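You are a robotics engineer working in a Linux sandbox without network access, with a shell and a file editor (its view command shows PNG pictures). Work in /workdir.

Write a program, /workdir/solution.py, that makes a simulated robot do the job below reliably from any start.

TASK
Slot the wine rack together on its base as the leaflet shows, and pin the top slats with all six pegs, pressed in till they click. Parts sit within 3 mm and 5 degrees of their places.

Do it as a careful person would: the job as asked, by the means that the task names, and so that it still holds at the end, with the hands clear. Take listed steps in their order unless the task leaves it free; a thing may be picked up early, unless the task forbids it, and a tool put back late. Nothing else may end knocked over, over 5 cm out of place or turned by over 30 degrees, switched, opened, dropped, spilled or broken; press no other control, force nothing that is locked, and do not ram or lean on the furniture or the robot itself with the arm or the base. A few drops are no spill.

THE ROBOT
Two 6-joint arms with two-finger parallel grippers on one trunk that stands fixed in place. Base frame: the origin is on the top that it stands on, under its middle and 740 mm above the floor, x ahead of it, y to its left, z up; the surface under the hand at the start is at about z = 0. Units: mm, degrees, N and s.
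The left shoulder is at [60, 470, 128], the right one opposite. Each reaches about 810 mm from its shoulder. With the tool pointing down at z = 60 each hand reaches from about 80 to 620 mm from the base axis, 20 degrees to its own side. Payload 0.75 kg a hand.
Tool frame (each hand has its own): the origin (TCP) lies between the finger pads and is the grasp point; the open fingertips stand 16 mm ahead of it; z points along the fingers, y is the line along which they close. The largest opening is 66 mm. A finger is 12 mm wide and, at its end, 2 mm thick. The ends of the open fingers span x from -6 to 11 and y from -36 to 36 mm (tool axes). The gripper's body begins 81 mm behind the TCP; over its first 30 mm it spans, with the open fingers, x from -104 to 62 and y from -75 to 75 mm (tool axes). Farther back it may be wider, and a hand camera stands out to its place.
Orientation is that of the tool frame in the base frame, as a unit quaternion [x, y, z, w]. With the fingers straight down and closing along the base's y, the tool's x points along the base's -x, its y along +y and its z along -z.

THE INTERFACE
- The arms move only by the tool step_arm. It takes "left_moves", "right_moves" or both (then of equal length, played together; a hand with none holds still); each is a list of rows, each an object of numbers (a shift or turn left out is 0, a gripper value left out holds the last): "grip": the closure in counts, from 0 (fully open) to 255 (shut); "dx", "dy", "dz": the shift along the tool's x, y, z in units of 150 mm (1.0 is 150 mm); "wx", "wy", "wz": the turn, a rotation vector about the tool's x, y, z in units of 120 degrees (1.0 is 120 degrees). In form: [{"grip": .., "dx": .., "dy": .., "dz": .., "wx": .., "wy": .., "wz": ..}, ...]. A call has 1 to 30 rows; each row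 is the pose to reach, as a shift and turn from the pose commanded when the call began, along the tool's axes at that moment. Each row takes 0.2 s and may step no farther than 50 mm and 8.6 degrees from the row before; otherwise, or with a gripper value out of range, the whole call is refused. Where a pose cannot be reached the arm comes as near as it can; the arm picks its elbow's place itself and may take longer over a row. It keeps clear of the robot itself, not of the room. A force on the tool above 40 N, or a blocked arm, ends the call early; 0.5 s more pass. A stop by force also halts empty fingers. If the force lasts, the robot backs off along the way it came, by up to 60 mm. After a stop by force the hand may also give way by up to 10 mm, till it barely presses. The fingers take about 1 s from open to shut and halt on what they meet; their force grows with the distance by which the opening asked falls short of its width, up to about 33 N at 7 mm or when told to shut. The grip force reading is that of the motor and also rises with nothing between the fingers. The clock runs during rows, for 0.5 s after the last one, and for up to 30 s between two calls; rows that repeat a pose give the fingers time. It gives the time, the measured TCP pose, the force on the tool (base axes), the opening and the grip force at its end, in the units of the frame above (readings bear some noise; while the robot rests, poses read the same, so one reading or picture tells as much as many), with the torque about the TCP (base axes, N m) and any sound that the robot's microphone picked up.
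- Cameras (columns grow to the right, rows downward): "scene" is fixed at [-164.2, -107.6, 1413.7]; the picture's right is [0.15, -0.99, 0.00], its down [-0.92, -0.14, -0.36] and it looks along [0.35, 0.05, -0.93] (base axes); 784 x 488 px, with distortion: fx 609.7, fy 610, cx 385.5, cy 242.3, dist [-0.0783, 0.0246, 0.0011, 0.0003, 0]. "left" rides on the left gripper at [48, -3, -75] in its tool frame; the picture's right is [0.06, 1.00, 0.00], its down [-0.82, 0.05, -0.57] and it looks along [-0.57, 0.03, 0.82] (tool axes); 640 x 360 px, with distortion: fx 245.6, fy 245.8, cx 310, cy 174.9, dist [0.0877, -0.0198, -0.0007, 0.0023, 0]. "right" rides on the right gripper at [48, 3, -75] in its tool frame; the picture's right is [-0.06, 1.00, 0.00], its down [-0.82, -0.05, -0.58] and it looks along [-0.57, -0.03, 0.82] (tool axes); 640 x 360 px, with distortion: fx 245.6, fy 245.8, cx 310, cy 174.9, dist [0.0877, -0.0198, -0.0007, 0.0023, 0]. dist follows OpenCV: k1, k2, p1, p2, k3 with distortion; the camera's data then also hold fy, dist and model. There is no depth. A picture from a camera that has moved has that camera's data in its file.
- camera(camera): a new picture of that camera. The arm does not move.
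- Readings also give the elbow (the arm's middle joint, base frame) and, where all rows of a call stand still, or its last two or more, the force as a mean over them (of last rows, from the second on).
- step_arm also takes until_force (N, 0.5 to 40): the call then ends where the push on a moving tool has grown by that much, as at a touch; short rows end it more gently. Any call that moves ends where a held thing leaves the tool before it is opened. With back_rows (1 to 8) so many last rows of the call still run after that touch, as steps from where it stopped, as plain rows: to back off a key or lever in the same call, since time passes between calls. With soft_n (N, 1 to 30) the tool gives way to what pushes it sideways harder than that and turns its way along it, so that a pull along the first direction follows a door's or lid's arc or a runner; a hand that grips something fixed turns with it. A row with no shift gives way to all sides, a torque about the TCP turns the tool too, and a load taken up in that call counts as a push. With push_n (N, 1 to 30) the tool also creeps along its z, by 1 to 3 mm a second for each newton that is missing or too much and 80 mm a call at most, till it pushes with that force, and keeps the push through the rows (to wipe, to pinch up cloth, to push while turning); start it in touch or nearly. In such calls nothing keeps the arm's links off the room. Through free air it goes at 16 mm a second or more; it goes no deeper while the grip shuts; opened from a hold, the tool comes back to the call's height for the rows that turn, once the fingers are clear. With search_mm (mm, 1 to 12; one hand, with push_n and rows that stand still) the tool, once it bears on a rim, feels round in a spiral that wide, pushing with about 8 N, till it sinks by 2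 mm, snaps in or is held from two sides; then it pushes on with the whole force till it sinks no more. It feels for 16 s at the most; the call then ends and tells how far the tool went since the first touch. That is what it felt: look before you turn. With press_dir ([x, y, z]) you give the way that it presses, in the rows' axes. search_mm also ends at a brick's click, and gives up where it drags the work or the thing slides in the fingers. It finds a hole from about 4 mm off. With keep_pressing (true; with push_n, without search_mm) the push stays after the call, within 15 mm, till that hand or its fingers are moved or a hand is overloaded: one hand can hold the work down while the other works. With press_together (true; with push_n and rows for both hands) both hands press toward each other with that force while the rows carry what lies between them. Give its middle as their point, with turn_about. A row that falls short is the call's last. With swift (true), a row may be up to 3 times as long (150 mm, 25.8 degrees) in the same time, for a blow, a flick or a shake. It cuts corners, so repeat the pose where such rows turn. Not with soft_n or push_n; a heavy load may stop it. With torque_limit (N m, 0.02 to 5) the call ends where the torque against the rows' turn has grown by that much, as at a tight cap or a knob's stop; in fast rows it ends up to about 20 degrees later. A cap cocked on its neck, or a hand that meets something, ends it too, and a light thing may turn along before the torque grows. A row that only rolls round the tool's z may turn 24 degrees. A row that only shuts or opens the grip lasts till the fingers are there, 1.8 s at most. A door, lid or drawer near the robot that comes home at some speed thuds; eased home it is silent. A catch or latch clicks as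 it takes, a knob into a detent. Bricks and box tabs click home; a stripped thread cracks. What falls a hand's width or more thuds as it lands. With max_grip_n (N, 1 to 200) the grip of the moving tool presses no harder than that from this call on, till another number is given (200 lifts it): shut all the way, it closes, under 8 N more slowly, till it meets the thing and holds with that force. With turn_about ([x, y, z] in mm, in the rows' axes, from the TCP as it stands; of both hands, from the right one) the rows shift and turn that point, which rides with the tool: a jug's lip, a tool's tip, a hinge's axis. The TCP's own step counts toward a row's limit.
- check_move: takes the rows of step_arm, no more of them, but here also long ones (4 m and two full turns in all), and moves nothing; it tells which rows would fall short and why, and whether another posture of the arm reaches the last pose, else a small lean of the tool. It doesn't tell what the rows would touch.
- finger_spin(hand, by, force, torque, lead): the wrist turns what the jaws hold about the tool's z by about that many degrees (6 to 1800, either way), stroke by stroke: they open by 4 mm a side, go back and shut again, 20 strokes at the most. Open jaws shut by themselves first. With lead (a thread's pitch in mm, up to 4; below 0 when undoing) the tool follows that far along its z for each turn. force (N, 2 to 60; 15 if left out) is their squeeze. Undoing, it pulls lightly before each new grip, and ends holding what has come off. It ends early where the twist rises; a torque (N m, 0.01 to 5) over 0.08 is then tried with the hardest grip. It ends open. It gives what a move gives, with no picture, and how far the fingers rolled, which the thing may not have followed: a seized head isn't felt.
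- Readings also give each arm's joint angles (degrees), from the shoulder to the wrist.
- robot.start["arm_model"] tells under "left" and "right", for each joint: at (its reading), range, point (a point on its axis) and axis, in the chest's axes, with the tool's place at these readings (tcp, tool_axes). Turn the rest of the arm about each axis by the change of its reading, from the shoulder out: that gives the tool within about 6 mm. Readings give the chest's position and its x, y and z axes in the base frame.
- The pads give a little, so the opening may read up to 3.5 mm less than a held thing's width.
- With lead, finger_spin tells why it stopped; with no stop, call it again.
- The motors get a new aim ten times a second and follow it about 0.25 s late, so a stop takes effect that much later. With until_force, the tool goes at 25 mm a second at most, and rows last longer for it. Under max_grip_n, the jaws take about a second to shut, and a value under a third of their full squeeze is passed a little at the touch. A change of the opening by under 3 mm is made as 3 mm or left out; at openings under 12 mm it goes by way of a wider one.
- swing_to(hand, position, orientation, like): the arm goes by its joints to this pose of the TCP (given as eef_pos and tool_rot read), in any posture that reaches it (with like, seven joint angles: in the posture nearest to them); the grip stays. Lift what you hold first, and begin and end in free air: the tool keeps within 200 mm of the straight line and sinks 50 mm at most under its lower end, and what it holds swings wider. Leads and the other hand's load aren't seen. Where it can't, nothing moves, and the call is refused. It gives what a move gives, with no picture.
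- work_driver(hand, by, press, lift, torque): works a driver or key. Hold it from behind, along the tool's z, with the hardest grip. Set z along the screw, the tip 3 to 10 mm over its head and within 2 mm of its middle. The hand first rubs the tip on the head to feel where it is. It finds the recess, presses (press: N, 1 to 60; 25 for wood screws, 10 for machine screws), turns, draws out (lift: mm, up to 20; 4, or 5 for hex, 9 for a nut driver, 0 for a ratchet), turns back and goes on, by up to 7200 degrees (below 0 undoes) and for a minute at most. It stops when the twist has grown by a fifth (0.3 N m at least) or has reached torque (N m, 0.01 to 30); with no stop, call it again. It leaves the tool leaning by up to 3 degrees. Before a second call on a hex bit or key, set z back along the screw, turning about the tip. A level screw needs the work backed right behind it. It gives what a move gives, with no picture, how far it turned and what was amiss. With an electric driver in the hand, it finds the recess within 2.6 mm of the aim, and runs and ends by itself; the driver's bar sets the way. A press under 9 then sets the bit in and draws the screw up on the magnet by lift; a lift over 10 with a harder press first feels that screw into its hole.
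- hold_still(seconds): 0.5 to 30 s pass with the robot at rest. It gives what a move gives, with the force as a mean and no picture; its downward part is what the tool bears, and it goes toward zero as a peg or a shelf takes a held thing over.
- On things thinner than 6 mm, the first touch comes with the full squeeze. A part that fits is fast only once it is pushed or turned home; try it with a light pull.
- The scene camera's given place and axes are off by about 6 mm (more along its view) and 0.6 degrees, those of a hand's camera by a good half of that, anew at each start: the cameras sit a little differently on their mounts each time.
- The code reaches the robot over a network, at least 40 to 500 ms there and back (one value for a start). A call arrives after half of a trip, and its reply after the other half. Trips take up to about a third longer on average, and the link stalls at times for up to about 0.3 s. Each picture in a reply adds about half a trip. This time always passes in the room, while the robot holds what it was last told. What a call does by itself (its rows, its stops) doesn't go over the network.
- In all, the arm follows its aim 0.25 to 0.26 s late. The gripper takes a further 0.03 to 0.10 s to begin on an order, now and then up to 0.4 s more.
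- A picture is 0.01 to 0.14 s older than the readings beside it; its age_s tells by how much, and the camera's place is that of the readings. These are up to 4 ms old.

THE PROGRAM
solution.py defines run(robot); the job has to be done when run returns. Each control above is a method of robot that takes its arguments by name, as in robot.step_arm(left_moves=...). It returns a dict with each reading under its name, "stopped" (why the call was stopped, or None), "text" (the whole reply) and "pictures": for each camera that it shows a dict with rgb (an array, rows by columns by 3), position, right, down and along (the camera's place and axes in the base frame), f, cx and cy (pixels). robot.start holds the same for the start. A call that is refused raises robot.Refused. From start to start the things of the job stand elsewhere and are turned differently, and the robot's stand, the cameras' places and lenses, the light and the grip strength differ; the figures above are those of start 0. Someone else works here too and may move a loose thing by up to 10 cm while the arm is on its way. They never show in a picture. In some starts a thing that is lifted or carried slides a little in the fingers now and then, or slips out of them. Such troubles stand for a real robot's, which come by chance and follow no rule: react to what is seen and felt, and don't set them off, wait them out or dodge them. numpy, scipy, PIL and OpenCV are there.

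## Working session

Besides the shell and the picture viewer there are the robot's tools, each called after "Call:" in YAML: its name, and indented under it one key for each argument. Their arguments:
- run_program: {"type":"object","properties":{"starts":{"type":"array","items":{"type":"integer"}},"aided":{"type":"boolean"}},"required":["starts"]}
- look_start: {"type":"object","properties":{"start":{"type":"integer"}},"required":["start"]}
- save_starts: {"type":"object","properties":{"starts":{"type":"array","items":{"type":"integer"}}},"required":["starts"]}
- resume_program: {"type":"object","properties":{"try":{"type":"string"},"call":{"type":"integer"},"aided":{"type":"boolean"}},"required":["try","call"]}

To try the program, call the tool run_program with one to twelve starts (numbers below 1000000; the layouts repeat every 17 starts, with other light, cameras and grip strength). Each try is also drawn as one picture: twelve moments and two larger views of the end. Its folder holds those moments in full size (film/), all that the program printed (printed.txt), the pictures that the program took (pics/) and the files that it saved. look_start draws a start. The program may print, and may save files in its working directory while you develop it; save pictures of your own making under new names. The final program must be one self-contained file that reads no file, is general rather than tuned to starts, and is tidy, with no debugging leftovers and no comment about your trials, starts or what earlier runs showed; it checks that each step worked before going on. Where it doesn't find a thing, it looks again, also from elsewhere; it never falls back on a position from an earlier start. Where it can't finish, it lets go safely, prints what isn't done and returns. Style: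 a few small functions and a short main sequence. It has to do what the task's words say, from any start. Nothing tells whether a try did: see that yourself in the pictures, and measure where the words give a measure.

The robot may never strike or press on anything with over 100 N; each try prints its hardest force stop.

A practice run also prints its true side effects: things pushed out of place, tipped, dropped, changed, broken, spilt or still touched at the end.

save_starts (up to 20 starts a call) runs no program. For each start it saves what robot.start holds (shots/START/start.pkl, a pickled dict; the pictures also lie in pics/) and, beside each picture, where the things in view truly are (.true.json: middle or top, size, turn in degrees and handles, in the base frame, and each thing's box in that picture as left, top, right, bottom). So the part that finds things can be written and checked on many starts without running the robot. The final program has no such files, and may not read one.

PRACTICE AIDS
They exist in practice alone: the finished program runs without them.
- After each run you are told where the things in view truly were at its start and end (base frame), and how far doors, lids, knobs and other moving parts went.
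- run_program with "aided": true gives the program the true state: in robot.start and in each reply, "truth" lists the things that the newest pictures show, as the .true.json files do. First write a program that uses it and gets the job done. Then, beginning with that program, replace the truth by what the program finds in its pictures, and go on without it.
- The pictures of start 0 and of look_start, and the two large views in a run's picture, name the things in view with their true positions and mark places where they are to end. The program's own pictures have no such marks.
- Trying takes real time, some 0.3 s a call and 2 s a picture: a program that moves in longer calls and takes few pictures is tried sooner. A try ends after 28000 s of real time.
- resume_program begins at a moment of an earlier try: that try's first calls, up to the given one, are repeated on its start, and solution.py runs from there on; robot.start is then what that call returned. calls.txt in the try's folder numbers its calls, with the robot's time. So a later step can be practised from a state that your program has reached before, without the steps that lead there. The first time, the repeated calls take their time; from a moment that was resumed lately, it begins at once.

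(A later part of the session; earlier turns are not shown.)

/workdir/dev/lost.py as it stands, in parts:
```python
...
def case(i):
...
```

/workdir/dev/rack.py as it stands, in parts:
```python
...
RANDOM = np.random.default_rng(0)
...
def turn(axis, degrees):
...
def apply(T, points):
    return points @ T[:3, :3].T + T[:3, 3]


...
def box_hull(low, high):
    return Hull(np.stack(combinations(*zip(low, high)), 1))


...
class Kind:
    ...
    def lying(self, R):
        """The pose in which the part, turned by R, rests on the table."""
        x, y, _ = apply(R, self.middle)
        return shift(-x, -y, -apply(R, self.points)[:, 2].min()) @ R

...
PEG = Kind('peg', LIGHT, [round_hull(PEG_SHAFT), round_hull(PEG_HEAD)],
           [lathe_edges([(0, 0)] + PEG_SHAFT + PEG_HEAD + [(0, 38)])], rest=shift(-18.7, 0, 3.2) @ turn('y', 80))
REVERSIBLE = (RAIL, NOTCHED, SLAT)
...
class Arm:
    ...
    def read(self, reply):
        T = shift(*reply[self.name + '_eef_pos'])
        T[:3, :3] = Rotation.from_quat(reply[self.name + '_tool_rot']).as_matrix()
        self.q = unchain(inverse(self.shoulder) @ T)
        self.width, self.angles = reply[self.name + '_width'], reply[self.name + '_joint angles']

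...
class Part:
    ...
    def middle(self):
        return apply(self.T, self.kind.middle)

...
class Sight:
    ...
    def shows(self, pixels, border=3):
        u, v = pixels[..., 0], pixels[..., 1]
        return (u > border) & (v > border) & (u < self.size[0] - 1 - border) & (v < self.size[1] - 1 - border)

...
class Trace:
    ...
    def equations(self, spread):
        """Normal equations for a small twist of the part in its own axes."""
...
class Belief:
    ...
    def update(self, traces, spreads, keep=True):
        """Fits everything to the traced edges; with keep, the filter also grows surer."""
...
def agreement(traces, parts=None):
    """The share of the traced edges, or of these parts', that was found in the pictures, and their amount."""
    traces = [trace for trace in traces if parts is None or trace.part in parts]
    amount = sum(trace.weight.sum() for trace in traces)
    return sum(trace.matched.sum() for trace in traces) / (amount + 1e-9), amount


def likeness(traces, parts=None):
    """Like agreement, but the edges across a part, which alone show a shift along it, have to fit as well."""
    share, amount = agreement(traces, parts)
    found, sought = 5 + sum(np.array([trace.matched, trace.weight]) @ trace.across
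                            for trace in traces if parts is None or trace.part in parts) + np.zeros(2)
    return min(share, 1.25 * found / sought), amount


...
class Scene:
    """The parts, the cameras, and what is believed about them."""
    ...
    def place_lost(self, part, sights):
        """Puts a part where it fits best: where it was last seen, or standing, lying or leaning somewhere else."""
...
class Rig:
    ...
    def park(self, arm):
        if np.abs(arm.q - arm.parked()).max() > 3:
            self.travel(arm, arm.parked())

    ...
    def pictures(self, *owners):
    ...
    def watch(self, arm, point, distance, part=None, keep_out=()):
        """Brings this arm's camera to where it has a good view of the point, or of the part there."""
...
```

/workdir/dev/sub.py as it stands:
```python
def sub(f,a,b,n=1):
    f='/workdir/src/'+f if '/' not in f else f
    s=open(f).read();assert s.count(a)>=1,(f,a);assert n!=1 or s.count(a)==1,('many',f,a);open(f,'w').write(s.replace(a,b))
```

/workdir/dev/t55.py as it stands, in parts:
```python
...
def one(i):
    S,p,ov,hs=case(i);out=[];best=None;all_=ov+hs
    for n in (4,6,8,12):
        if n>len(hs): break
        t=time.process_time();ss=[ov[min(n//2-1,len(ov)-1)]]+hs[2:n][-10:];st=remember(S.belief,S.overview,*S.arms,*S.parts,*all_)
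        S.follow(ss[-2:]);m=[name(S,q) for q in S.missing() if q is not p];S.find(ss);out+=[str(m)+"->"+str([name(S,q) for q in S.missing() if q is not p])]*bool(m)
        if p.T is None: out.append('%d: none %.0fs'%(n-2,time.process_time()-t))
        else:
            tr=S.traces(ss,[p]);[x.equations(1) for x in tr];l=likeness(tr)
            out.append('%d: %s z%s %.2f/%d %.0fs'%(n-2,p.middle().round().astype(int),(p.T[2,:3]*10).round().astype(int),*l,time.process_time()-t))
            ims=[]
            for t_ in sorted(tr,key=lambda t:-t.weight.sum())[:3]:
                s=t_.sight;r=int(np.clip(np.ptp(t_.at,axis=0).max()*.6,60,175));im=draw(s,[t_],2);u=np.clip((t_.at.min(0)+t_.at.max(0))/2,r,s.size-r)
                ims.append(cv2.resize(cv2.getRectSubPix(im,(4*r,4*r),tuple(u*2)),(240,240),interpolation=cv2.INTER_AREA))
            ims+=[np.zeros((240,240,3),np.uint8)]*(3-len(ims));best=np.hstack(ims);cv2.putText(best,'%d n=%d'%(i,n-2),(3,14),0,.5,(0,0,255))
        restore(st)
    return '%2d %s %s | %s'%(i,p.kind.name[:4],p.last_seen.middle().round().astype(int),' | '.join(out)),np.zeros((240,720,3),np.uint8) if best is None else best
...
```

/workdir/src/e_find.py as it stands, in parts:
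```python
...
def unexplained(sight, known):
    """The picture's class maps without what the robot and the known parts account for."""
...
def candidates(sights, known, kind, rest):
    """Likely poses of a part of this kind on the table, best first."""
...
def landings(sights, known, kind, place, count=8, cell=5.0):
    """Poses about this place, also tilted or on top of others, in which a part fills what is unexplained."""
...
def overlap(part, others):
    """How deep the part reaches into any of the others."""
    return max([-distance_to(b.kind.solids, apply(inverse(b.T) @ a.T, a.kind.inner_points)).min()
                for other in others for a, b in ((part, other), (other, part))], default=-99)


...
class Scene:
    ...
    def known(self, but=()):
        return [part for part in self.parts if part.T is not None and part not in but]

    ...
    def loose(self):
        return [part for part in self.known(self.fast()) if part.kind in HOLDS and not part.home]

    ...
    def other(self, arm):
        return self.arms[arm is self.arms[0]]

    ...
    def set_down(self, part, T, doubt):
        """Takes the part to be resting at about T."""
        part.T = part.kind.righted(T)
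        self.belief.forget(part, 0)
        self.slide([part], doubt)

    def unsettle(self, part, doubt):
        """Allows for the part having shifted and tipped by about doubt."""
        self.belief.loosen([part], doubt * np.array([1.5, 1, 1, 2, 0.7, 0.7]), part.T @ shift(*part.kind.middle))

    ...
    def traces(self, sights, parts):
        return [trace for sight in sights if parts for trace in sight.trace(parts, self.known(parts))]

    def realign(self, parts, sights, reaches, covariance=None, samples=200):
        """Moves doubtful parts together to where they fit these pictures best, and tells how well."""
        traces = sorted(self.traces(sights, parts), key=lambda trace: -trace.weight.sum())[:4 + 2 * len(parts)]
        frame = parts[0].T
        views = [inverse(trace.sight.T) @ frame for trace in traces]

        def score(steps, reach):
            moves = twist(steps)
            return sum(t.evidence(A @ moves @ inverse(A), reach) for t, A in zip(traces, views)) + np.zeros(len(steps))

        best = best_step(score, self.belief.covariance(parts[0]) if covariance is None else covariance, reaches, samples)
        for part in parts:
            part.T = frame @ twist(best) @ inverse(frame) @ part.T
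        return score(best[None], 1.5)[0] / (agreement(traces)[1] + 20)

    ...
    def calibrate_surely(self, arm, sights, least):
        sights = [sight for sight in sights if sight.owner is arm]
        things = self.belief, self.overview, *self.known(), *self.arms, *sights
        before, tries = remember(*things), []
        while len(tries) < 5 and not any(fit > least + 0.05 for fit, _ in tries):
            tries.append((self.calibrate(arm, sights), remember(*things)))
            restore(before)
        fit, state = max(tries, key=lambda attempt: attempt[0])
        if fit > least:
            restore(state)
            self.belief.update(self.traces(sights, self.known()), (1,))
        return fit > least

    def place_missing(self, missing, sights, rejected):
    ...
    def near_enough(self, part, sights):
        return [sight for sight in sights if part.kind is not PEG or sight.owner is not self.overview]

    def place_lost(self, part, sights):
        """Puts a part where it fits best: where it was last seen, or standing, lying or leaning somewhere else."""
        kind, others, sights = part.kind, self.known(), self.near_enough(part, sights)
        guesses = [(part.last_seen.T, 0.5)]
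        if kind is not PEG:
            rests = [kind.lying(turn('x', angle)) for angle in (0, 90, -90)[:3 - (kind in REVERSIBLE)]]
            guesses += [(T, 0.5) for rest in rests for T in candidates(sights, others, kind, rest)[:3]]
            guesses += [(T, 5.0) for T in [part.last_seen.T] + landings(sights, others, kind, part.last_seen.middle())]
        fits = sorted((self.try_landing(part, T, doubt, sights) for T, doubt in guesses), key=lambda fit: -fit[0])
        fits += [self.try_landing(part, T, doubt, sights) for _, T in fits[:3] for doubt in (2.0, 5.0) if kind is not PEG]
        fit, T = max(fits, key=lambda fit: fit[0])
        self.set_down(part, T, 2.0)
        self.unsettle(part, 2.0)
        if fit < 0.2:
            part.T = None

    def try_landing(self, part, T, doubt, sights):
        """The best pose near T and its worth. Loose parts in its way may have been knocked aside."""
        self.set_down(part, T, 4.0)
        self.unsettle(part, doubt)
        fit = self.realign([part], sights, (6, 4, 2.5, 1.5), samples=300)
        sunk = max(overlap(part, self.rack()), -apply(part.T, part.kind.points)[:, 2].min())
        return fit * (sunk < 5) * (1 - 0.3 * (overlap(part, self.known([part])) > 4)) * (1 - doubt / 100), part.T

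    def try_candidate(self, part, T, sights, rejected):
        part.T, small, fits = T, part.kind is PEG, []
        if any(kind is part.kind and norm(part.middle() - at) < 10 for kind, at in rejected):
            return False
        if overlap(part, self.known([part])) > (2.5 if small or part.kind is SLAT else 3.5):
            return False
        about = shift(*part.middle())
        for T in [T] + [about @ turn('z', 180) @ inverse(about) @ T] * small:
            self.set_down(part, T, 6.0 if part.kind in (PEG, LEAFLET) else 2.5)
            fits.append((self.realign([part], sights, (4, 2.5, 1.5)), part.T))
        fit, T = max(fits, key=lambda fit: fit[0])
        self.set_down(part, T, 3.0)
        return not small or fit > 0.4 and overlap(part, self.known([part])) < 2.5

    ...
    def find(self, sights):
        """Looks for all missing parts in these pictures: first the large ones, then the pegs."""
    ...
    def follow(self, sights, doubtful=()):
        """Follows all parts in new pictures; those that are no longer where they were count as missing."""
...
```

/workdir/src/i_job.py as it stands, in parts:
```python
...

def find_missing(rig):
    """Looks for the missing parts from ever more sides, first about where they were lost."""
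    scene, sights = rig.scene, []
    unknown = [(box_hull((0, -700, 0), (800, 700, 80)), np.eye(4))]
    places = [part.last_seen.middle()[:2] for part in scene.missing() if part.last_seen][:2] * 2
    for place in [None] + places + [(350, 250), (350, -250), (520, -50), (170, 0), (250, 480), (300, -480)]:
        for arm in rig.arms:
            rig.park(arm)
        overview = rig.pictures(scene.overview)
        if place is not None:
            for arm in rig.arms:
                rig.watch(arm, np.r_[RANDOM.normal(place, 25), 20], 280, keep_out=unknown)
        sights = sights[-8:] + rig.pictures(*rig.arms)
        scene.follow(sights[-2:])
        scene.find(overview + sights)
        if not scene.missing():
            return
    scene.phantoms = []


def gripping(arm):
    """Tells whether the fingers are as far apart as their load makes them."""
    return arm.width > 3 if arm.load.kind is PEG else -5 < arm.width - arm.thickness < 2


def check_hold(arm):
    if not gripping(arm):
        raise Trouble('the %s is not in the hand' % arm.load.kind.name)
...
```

View /tmp/p.png

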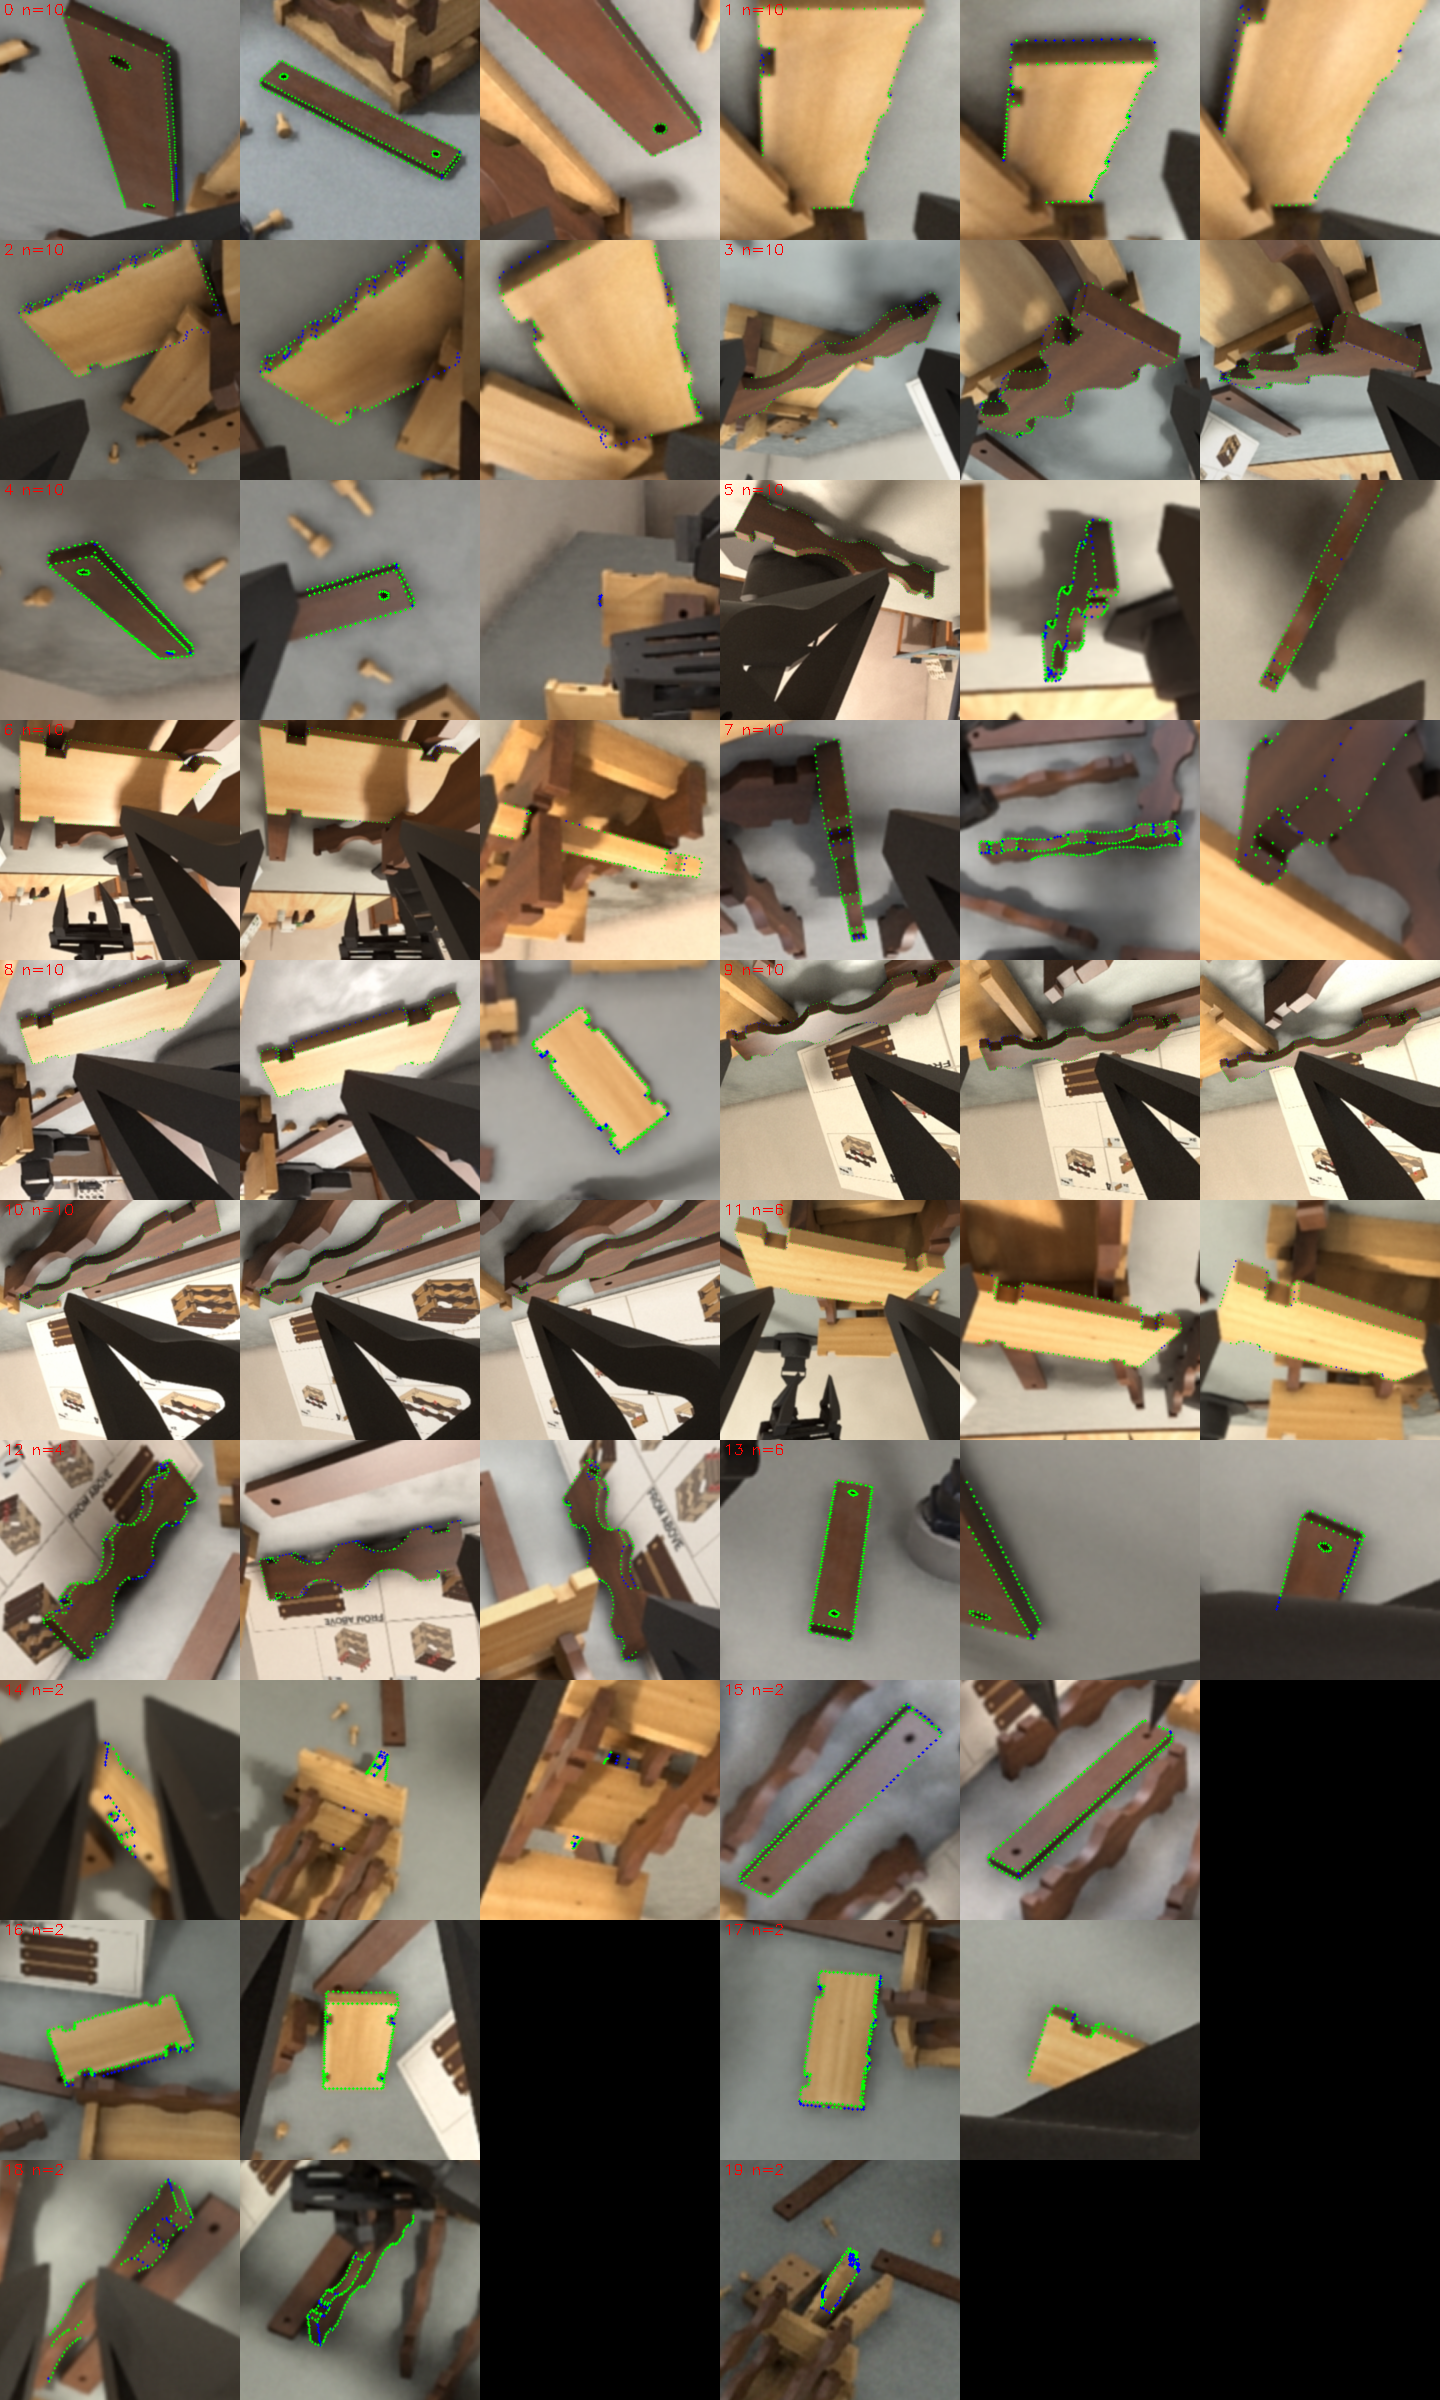

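```bash
cd /workdir; python3 - <<'E'
p='src/e_find.py';s=open(p).read()
a=s.index('    def try_landing(');b=s.index('    def try_candidate(')
s=s[:a]+'''    def try_landing(self, part, T, doubt, sights):
        """The best pose near T and its worth. It has to rest on something, but may have knocked pegs aside."""
        self.set_down(part, T, 4.0)
        self.unsettle(part, doubt)
        fit = self.realign([part], sights, (6, 4, 2.5, 1.5), samples=300)
        others = [other for other in self.known([part]) if other.kind is not PEG or part.kind is PEG]
        sunk = max(overlap(part, others), -apply(part.T, part.kind.points)[:, 2].min())
        return fit * (-20 < sunk < 4.5) * (1 - doubt / 100), part.T

'''+s[b:]
open(p,'w').write(s)
p='src/i_job.py';s=open(p).read()
a=s.index('def find_missing(');b=s.index('def gripping(')
s=s[:a]+'''def find_missing(rig):
    """Looks for the missing parts from ever more sides, first about where they were lost.
    A large part that turns up is looked at once more."""
    scene, sights, fresh = rig.scene, [], []
    unknown = [(box_hull((0, -700, 0), (800, 700, 80)), np.eye(4))]
    elsewhere = [(350, 250), (350, -250), (520, -50), (170, 0), (250, 480), (300, -480)]
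    for k in range(14):
        aims = fresh or [part.last_seen for part in scene.missing() if part.last_seen and k < 5]
        if not aims and not elsewhere:
            break
        place = aims[k % len(aims)].middle()[:2] if aims else elsewhere.pop(0)
        for arm in rig.arms:
            rig.park(arm)
        overview = rig.pictures(scene.overview)
        for arm in rig.arms:
            rig.watch(arm, np.r_[RANDOM.normal(place, 25), 20], 280, keep_out=unknown)
        sights = sights[-8:] + rig.pictures(*rig.arms)
        scene.follow(sights[-2:])
        missing = scene.missing()
        scene.find(overview + sights)
        fresh = [part for part in missing if part.T is not None and part.kind is not PEG]
        if not fresh and not scene.missing():
            return
    scene.phantoms = []


'''+s[b:]
open(p,'w').write(s)
E
./e <<'E'
from sub import sub
sub('e_find.py','''        self.belief.update(self.traces(sights, self.known()), (1,))

    def sift(''','''        self.belief.update(self.traces(sights, self.known()), (1,))

    def sift(''')
E
cd dev; sed -i 's/for n in (4,6,8,12):/for n in (6,8,12):/; s/ss=\[ov\[min(n\/\/2-1,len(ov)-1)\]\]+hs\[2:n\]\[-10:\]/ss=[ov[min(n\/\/2-1,len(ov)-1)]]+hs[4:n]/' t55.py; time python3 t55.py 0 1 2 3 4 5 6 7 8 9 10 11 12 13
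```

```text
 0 slat [216 203 274] | ['p14']->[] | 4: [246  57   6] z[ 0  0 10] 0.99/290 6s | 6: [246  57   6] z[ 0  0 10] 0.97/411 6s | 10: [246  57   6] z[ 0  0 10] 0.97/566 8s
 1 dril [ 384 -146  188] | ['d5']->['d5'] | 4: [ 310 -154    8] z[ 0 10  0] 0.64/252 10s | ['d5']->[] | 6: [ 310 -154    8] z[  0 -10   0] 0.85/368 11s | ['d5']->['d5'] | 10: [ 310 -154    8] z[  0 -10   0] 0.73/609 14s
 2 dril [ 349 -157   38] | 4: none 5s | 6: none 6s | 10: [ 391 -139   26] z[ 2 10  1] 0.80/977 8s
 3 rail [366 101 191] | 4: [375  92  56] z[4 9 0] 0.83/514 4s | 6: [375  92  56] z[4 9 0] 0.83/937 5s | 10: [375  92  56] z[4 9 0] 0.84/1195 6s
 4 slat [104  34  19] | 4: none 5s | 6: none 5s | 10: none 6s
 5 rail [329 147 235] | 4: [327 163 111] z[-7  0  7] 0.80/583 5s | 6: none 6s | 10: none 7s
 6 notc [371 129  99] | 4: none 5s | 6: [372  88  80] z[  0 -10   3] 0.87/487 6s | 10: [372  88  80] z[  0 -10   3] 0.87/812 7s
 7 rail [446 240 174] | 4: [426 271   7] z[ 0 10  0] 0.86/500 4s | 6: none 5s | 10: none 6s
 8 notc [310 -26 175] | ['p17']->['p17'] | 4: [187 -40   8] z[ 0 10  0] 0.78/327 5s | 6: [187 -40   8] z[ 0 10  0] 0.78/327 5s | 10: [187 -40   8] z[ 0 10  0] 0.79/580 7s
 9 rail [426 222 146] | ['p15']->['p15'] | 4: [480 290  38] z[-1 10  1] 0.84/509 6s | ['p15']->['p15'] | 6: [480 290  38] z[-1 10  1] 0.82/931 6s | 10: [480 290  38] z[ -1 -10  -1] 0.82/1331 7s
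10 rail [432 399  28] | 4: [452 384   7] z[ 0 10  0] 0.88/447 5s | 6: [452 384   7] z[ 0 10  0] 0.88/733 7s | 10: [452 384   7] z[ 0 10  0] 0.87/772 7s
11 notc [314  38 180] | 4: none 5s | 6: [336  81  84] z[  0 -10   0] 0.92/619 6s
12 rail [440 348 240] | 4: [551 324  27] z[0 5 8] 0.80/408 5s
13 slat [401 203 318] | 4: [131  34  19] z[ 0 10  0] 0.53/63 5s | 6: [104  35  19] z[ 0 10  0] 0.67/36 6s
real	2m8.454s
user	3m53.077s
sys	0m9.978s
```

```bash
cd /workdir/dev; cat > t61.py <<'E'
from lost import *
i,n=int(sys.argv[1]),int(sys.argv[2])
S,p,ov,hs=case(i);ss=[ov[min(n//2+1,len(ov)-1)]]+hs[4:n+4]
o=Scene.try_landing
def tl(self,part,T,d,s):
    r=o(self,part,T,d,s);tr=self.traces(s,[part]);[t.equations(1) for t in tr]
    if r[0]>.3 or d>1 or likeness(tr)[0]>.5: print(d,apply(T,part.kind.middle),'->',part.middle(),(part.T[2,:3]*10).round(),'%.2f'%r[0],'ov %.1f'%overlap(part,self.known([part])),'low %.1f'%apply(part.T,part.kind.points)[:,2].min(),'%.2f/%d'%likeness(tr))
    return r
Scene.try_landing=tl
S.place_lost(p,ss);print(p.T is not None and p.middle())
E
python3 t61.py 5 4; python3 t61.py 7 4
```

```text
5.0 [329. 147. 235.] -> [310.  136.2 222.8] [-1. -1. 10.] -0.00 ov -55.8 low 186.6 0.12/529
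5.0 [331.1 171.1 110.8] -> [328.  162.1 110.5] [-7.  0. -7.] 0.00 ov 6.4 low -0.5 0.45/911
5.0 [505.6 312.8 151.6] -> [508.6 335.8 146.5] [ 7. -7.  2.] 0.17 ov 0.8 low 48.2 0.10/165
5.0 [523.8 308.9 174.3] -> [518.4 307.9 184.6] [-4. -6.  7.] 0.25 ov 2.1 low 116.2 0.21/154
5.0 [517.6 309.8 162.7] -> [510.1 333.2 161.6] [ 6. -5.  7.] 0.16 ov -3.5 low 68.0 0.13/120
5.0 [515.  314.1 155.1] -> [505.  304.3 152. ] [-6.  4. -7.] 0.24 ov -2.3 low 53.9 0.12/182
5.0 [529.1 310.  173.7] -> [523.6 325.1 186.7] [4. 8. 5.] 0.00 ov 5.0 low 122.0 0.18/147
5.0 [510.3 315.3 159.4] -> [500.9 301.4 153.5] [6. 3. 7.] 0.23 ov -8.1 low 57.1 0.12/187
5.0 [514.2 305.3 154.9] -> [502.7 307.2 152.8] [7. 5. 5.] 0.19 ov -1.2 low 53.0 0.15/152
2.0 [518.4 307.9 184.6] -> [508.8 309.9 186.6] [-3. -6.  7.] 0.28 ov -12.6 low 122.4 0.20/141
5.0 [518.4 307.9 184.6] -> [510.6 308.6 190.4] [-3. -6.  7.] 0.29 ov -13.5 low 130.4 0.21/147
2.0 [505.  304.3 152. ] -> [507.  312.7 154.9] [-6.  3. -7.] 0.20 ov -2.7 low 54.0 0.12/177
5.0 [505.  304.3 152. ] -> [500.9 323.6 144.1] [-7.  2. -7.] 0.20 ov -17.9 low 32.8 0.11/169
2.0 [500.9 301.4 153.5] -> [499.4 303.6 149.5] [6. 3. 7.] 0.20 ov -8.1 low 48.3 0.11/186
5.0 [500.9 301.4 153.5] -> [495.4 318.1 145.5] [7. 3. 6.] 0.20 ov -19.0 low 36.8 0.12/180
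[510.6 308.6 190.4]
0.5 [282. 393.  28.] -> [285.8 390.   27.4] [ 0.  0. 10.] 0.00 ov 7.5 low -0.9 0.87/189
0.5 [426.  273.    7.5] -> [426.  270.3   7.2] [ 0. 10. -0.] 0.00 ov 7.0 low -1.0 0.85/825
5.0 [446. 240. 174.] -> [453.3 246.5 155.2] [-3.  2.  9.] -0.00 ov -31.6 low 92.6 0.06/917
5.0 [427.1 270.1  10.3] -> [425.9 270.4   7.3] [-0. 10.  0.] 0.00 ov 7.0 low -0.9 0.84/825
5.0 [424.4 271.6  16.4] -> [427.2 267.    9.3] [ -0. -10.  -1.] 0.00 ov 6.8 low -4.7 0.41/895
5.0 [426.  267.6  11.8] -> [427.  270.    7.3] [ 0. 10.  0.] 0.00 ov 6.0 low -0.4 0.77/836
5.0 [426.6 266.1  16.7] -> [426.4 270.    6.3] [-0.  9.  4.] 0.00 ov 4.6 low -12.1 0.33/784
5.0 [424.1 270.7  17.2] -> [425.8 270.5   6.3] [ 0. -3. 10.] 0.00 ov 6.9 low -23.3 0.20/817
5.0 [416.2 272.2  17.2] -> [422.3 270.6   7. ] [ 0.  3. 10.] 0.00 ov 7.4 low -23.6 0.22/808
5.0 [440.1 266.2  20.9] -> [430.4 268.2   7.1] [-0. -1. 10.] 0.00 ov 2.5 low -25.0 0.18/829
5.0 [492.4 258.6  15.5] -> [506.5 252.2   8.7] [ 0. -5.  9.] 0.00 ov 35.3 low -20.3 0.15/696
2.0 [455.9 241.2 174.3] -> [456.7 249.2 172.2] [-2. -1. 10.] -0.00 ov -59.7 low 115.9 0.04/890
5.0 [455.9 241.2 174.3] -> [446.2 239.4 174.8] [-1. -5.  9.] -0.00 ov -63.2 low 130.1 0.05/756
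2.0 [369.5 293.   27.1] -> [368.7 289.6  17. ] [-0.  2. 10.] 0.00 ov 6.9 low -16.3 0.11/704
5.0 [369.5 293.   27.1] -> [378.5 288.3  14.4] [-0.  0. 10.] 0.00 ov 7.3 low -19.6 0.13/809
2.0 [463.4 260.   26.6] -> [459.2 258.8  21.9] [-0.  1. 10.] 0.00 ov 9.9 low -10.6 0.17/725
5.0 [463.4 260.   26.6] -> [458.5 258.8  22.3] [-1.  1. 10.] 0.00 ov 12.1 low -12.9 0.17/727
False
```

```bash
cd /workdir; python3 - <<'E'
p='src/e_find.py';s=open(p).read()
a=s.index('    def place_lost(');b=s.index('    def try_candidate(')
s=s[:a]+'''    def place_lost(self, part, sights):
        """Puts a part where it fits best: where it was last seen, or standing, lying or leaning somewhere else."""
        kind, others, last = part.kind, self.known(), part.last_seen
        sights = [copy.copy(sight) for sight in self.near_enough(part, sights)]
        for sight in sights:
            sight.classes = unexplained(sight, [other for other in self.loose() if other.kind.high[0] == kind.high[0]])
        fits = [self.try_landing(part, last.T, 0.5, sights)]
        if kind is not PEG:
            rests = [kind.lying(turn('x', angle)) for angle in (0, 90, -90)[:3 - (kind in REVERSIBLE)]]
            fits += [self.try_landing(part, T, 0.5, sights)
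                     for rest in rests for T in candidates(sights, others, kind, rest)[:3]]
            fits += [self.try_landing(part, T, 5.0, sights) for T in landings(sights, others, kind, last.middle())]
            best = sorted(fits, key=lambda fit: -fit[0])[:4]
            fits += [self.try_landing(part, T, doubt, sights) for _, T in best for doubt in (2.0, 6.0)]
        worth, T = max(fits, key=lambda fit: fit[0])
        self.set_down(part, T, 2.0)
        self.unsettle(part, 2.0)
        if worth < 0.2 or not self.rests_well(part):
            part.T = None

    def try_landing(self, part, T, doubt, sights):
        """The best pose near T and its worth, which grows with how much of the part shows."""
        self.set_down(part, T, 4.0)
        self.unsettle(part, doubt)
        fit = self.realign([part], sights, (6, 4, 2.5, 1.5), samples=300, vague=20 if part.kind is PEG else 150)
        return fit * (1 if self.rests_well(part) else 0.6) * (1 - doubt / 100), part.T

    def rests_well(self, part):
        """Tells whether the part neither floats nor reaches into anything but loose parts, which may have moved."""
        lowest = apply(part.T, part.kind.points)[:, 2].min()
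        return (max(overlap(part, self.known([part, *self.loose()])), -lowest) < 5
                and max(overlap(part, self.known([part])), -lowest) > -20)

'''+s[b:]
open(p,'w').write(s)
E
./e <<'E'
from sub import sub
sub('e_find.py','''covariance=None, samples=200):''','''covariance=None, samples=200, vague=20):''')
sub('e_find.py','''(agreement(traces)[1] + 20)''','''(agreement(traces)[1] + vague)''')
E
cd dev; time python3 t55.py 0 1 2 3 4 5 6 7 8 9 10 11 12 13
```

```text
 0 slat [216 203 274] | ['p14']->[] | 4: [246  57   6] z[ 0  0 10] 0.99/290 6s | 6: [246  57   6] z[ 0  0 10] 0.97/411 7s | 10: [246  57   6] z[ 0  0 10] 0.97/566 9s
 1 dril [ 384 -146  188] | ['d5']->[] | 4: [ 310 -154    8] z[  0 -10   0] 0.79/202 11s | ['d5']->[] | 6: [ 310 -154    8] z[ 0 10  0] 0.85/368 13s | ['d5']->[] | 10: [ 310 -154    8] z[  0 -10   0] 0.84/519 15s
 2 dril [ 349 -157   38] | 4: [ 388 -142   35] z[ 3 10  1] 0.53/254 6s | 6: [ 391 -139   26] z[ -2 -10   1] 0.79/507 7s | 10: none 8s
 3 rail [366 101 191] | 4: [375  92  56] z[ 4 -9  0] 0.83/514 4s | 6: [375  92  56] z[-4  9  0] 0.83/938 6s | 10: [375  92  56] z[4 9 0] 0.84/1195 7s
 4 slat [104  34  19] | 4: none 5s | 6: none 6s | 10: none 7s
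 5 rail [329 147 235] | 4: [327 163 111] z[-7  0  7] 0.80/583 5s | 6: none 6s | 10: none 8s
 6 notc [371 129  99] | 4: none 4s | 6: [372  88  80] z[ 0 10  3] 0.87/488 6s | 10: [372  88  80] z[  0 -10  -3] 0.87/812 7s
 7 rail [446 240 174] | 4: [426 271   7] z[ 0 10  0] 0.86/500 5s | 6: [426 271   7] z[ 0 10  0] 0.87/825 6s | 10: [426 271   7] z[ 0 10  0] 0.87/1184 7s
 8 notc [310 -26 175] | ['p17']->['p17'] | 4: [187 -40   8] z[ 0 10  0] 0.78/327 5s | 6: [187 -40   8] z[ 0 10  0] 0.79/327 5s | 10: [187 -40   8] z[ 0 10  0] 0.79/580 7s
 9 rail [426 222 146] | ['p15']->['p15'] | 4: [480 290  38] z[ 1 10 -1] 0.84/509 6s | ['p15']->['p15'] | 6: [480 290  38] z[ 1 10 -1] 0.82/931 7s | 10: [480 290  38] z[ -1 -10  -1] 0.82/1331 8s
10 rail [432 399  28] | 4: [452 384   7] z[ 0 10  0] 0.88/447 5s | 6: [453 384   7] z[ 0 10  0] 0.88/733 6s | 10: [452 384   7] z[ 0 10  0] 0.87/772 7s
11 notc [314  38 180] | 4: none 5s | 6: [336  81  84] z[ 0 10  0] 0.93/619 6s
12 rail [440 348 240] | 4: [551 324  27] z[0 5 9] 0.80/412 5s
13 slat [401 203 318] | 4: none 5s | 6: none 6s
real	2m16.305s
user	4m11.042s
sys	0m11.210s
```

```bash
cd /workdir; wc -l src/*; cat dev/cfg.json
```

```text
    87 src/a_math.py
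   148 src/b_shapes.py
   161 src/c_arm.py
   290 src/d_vision.py
   443 src/e_find.py
   258 src/f_plan.py
   243 src/g_rack.py
   184 src/h_robot.py
   405 src/i_job.py
  2219 total
{"overlays":false,"misses":4}
```

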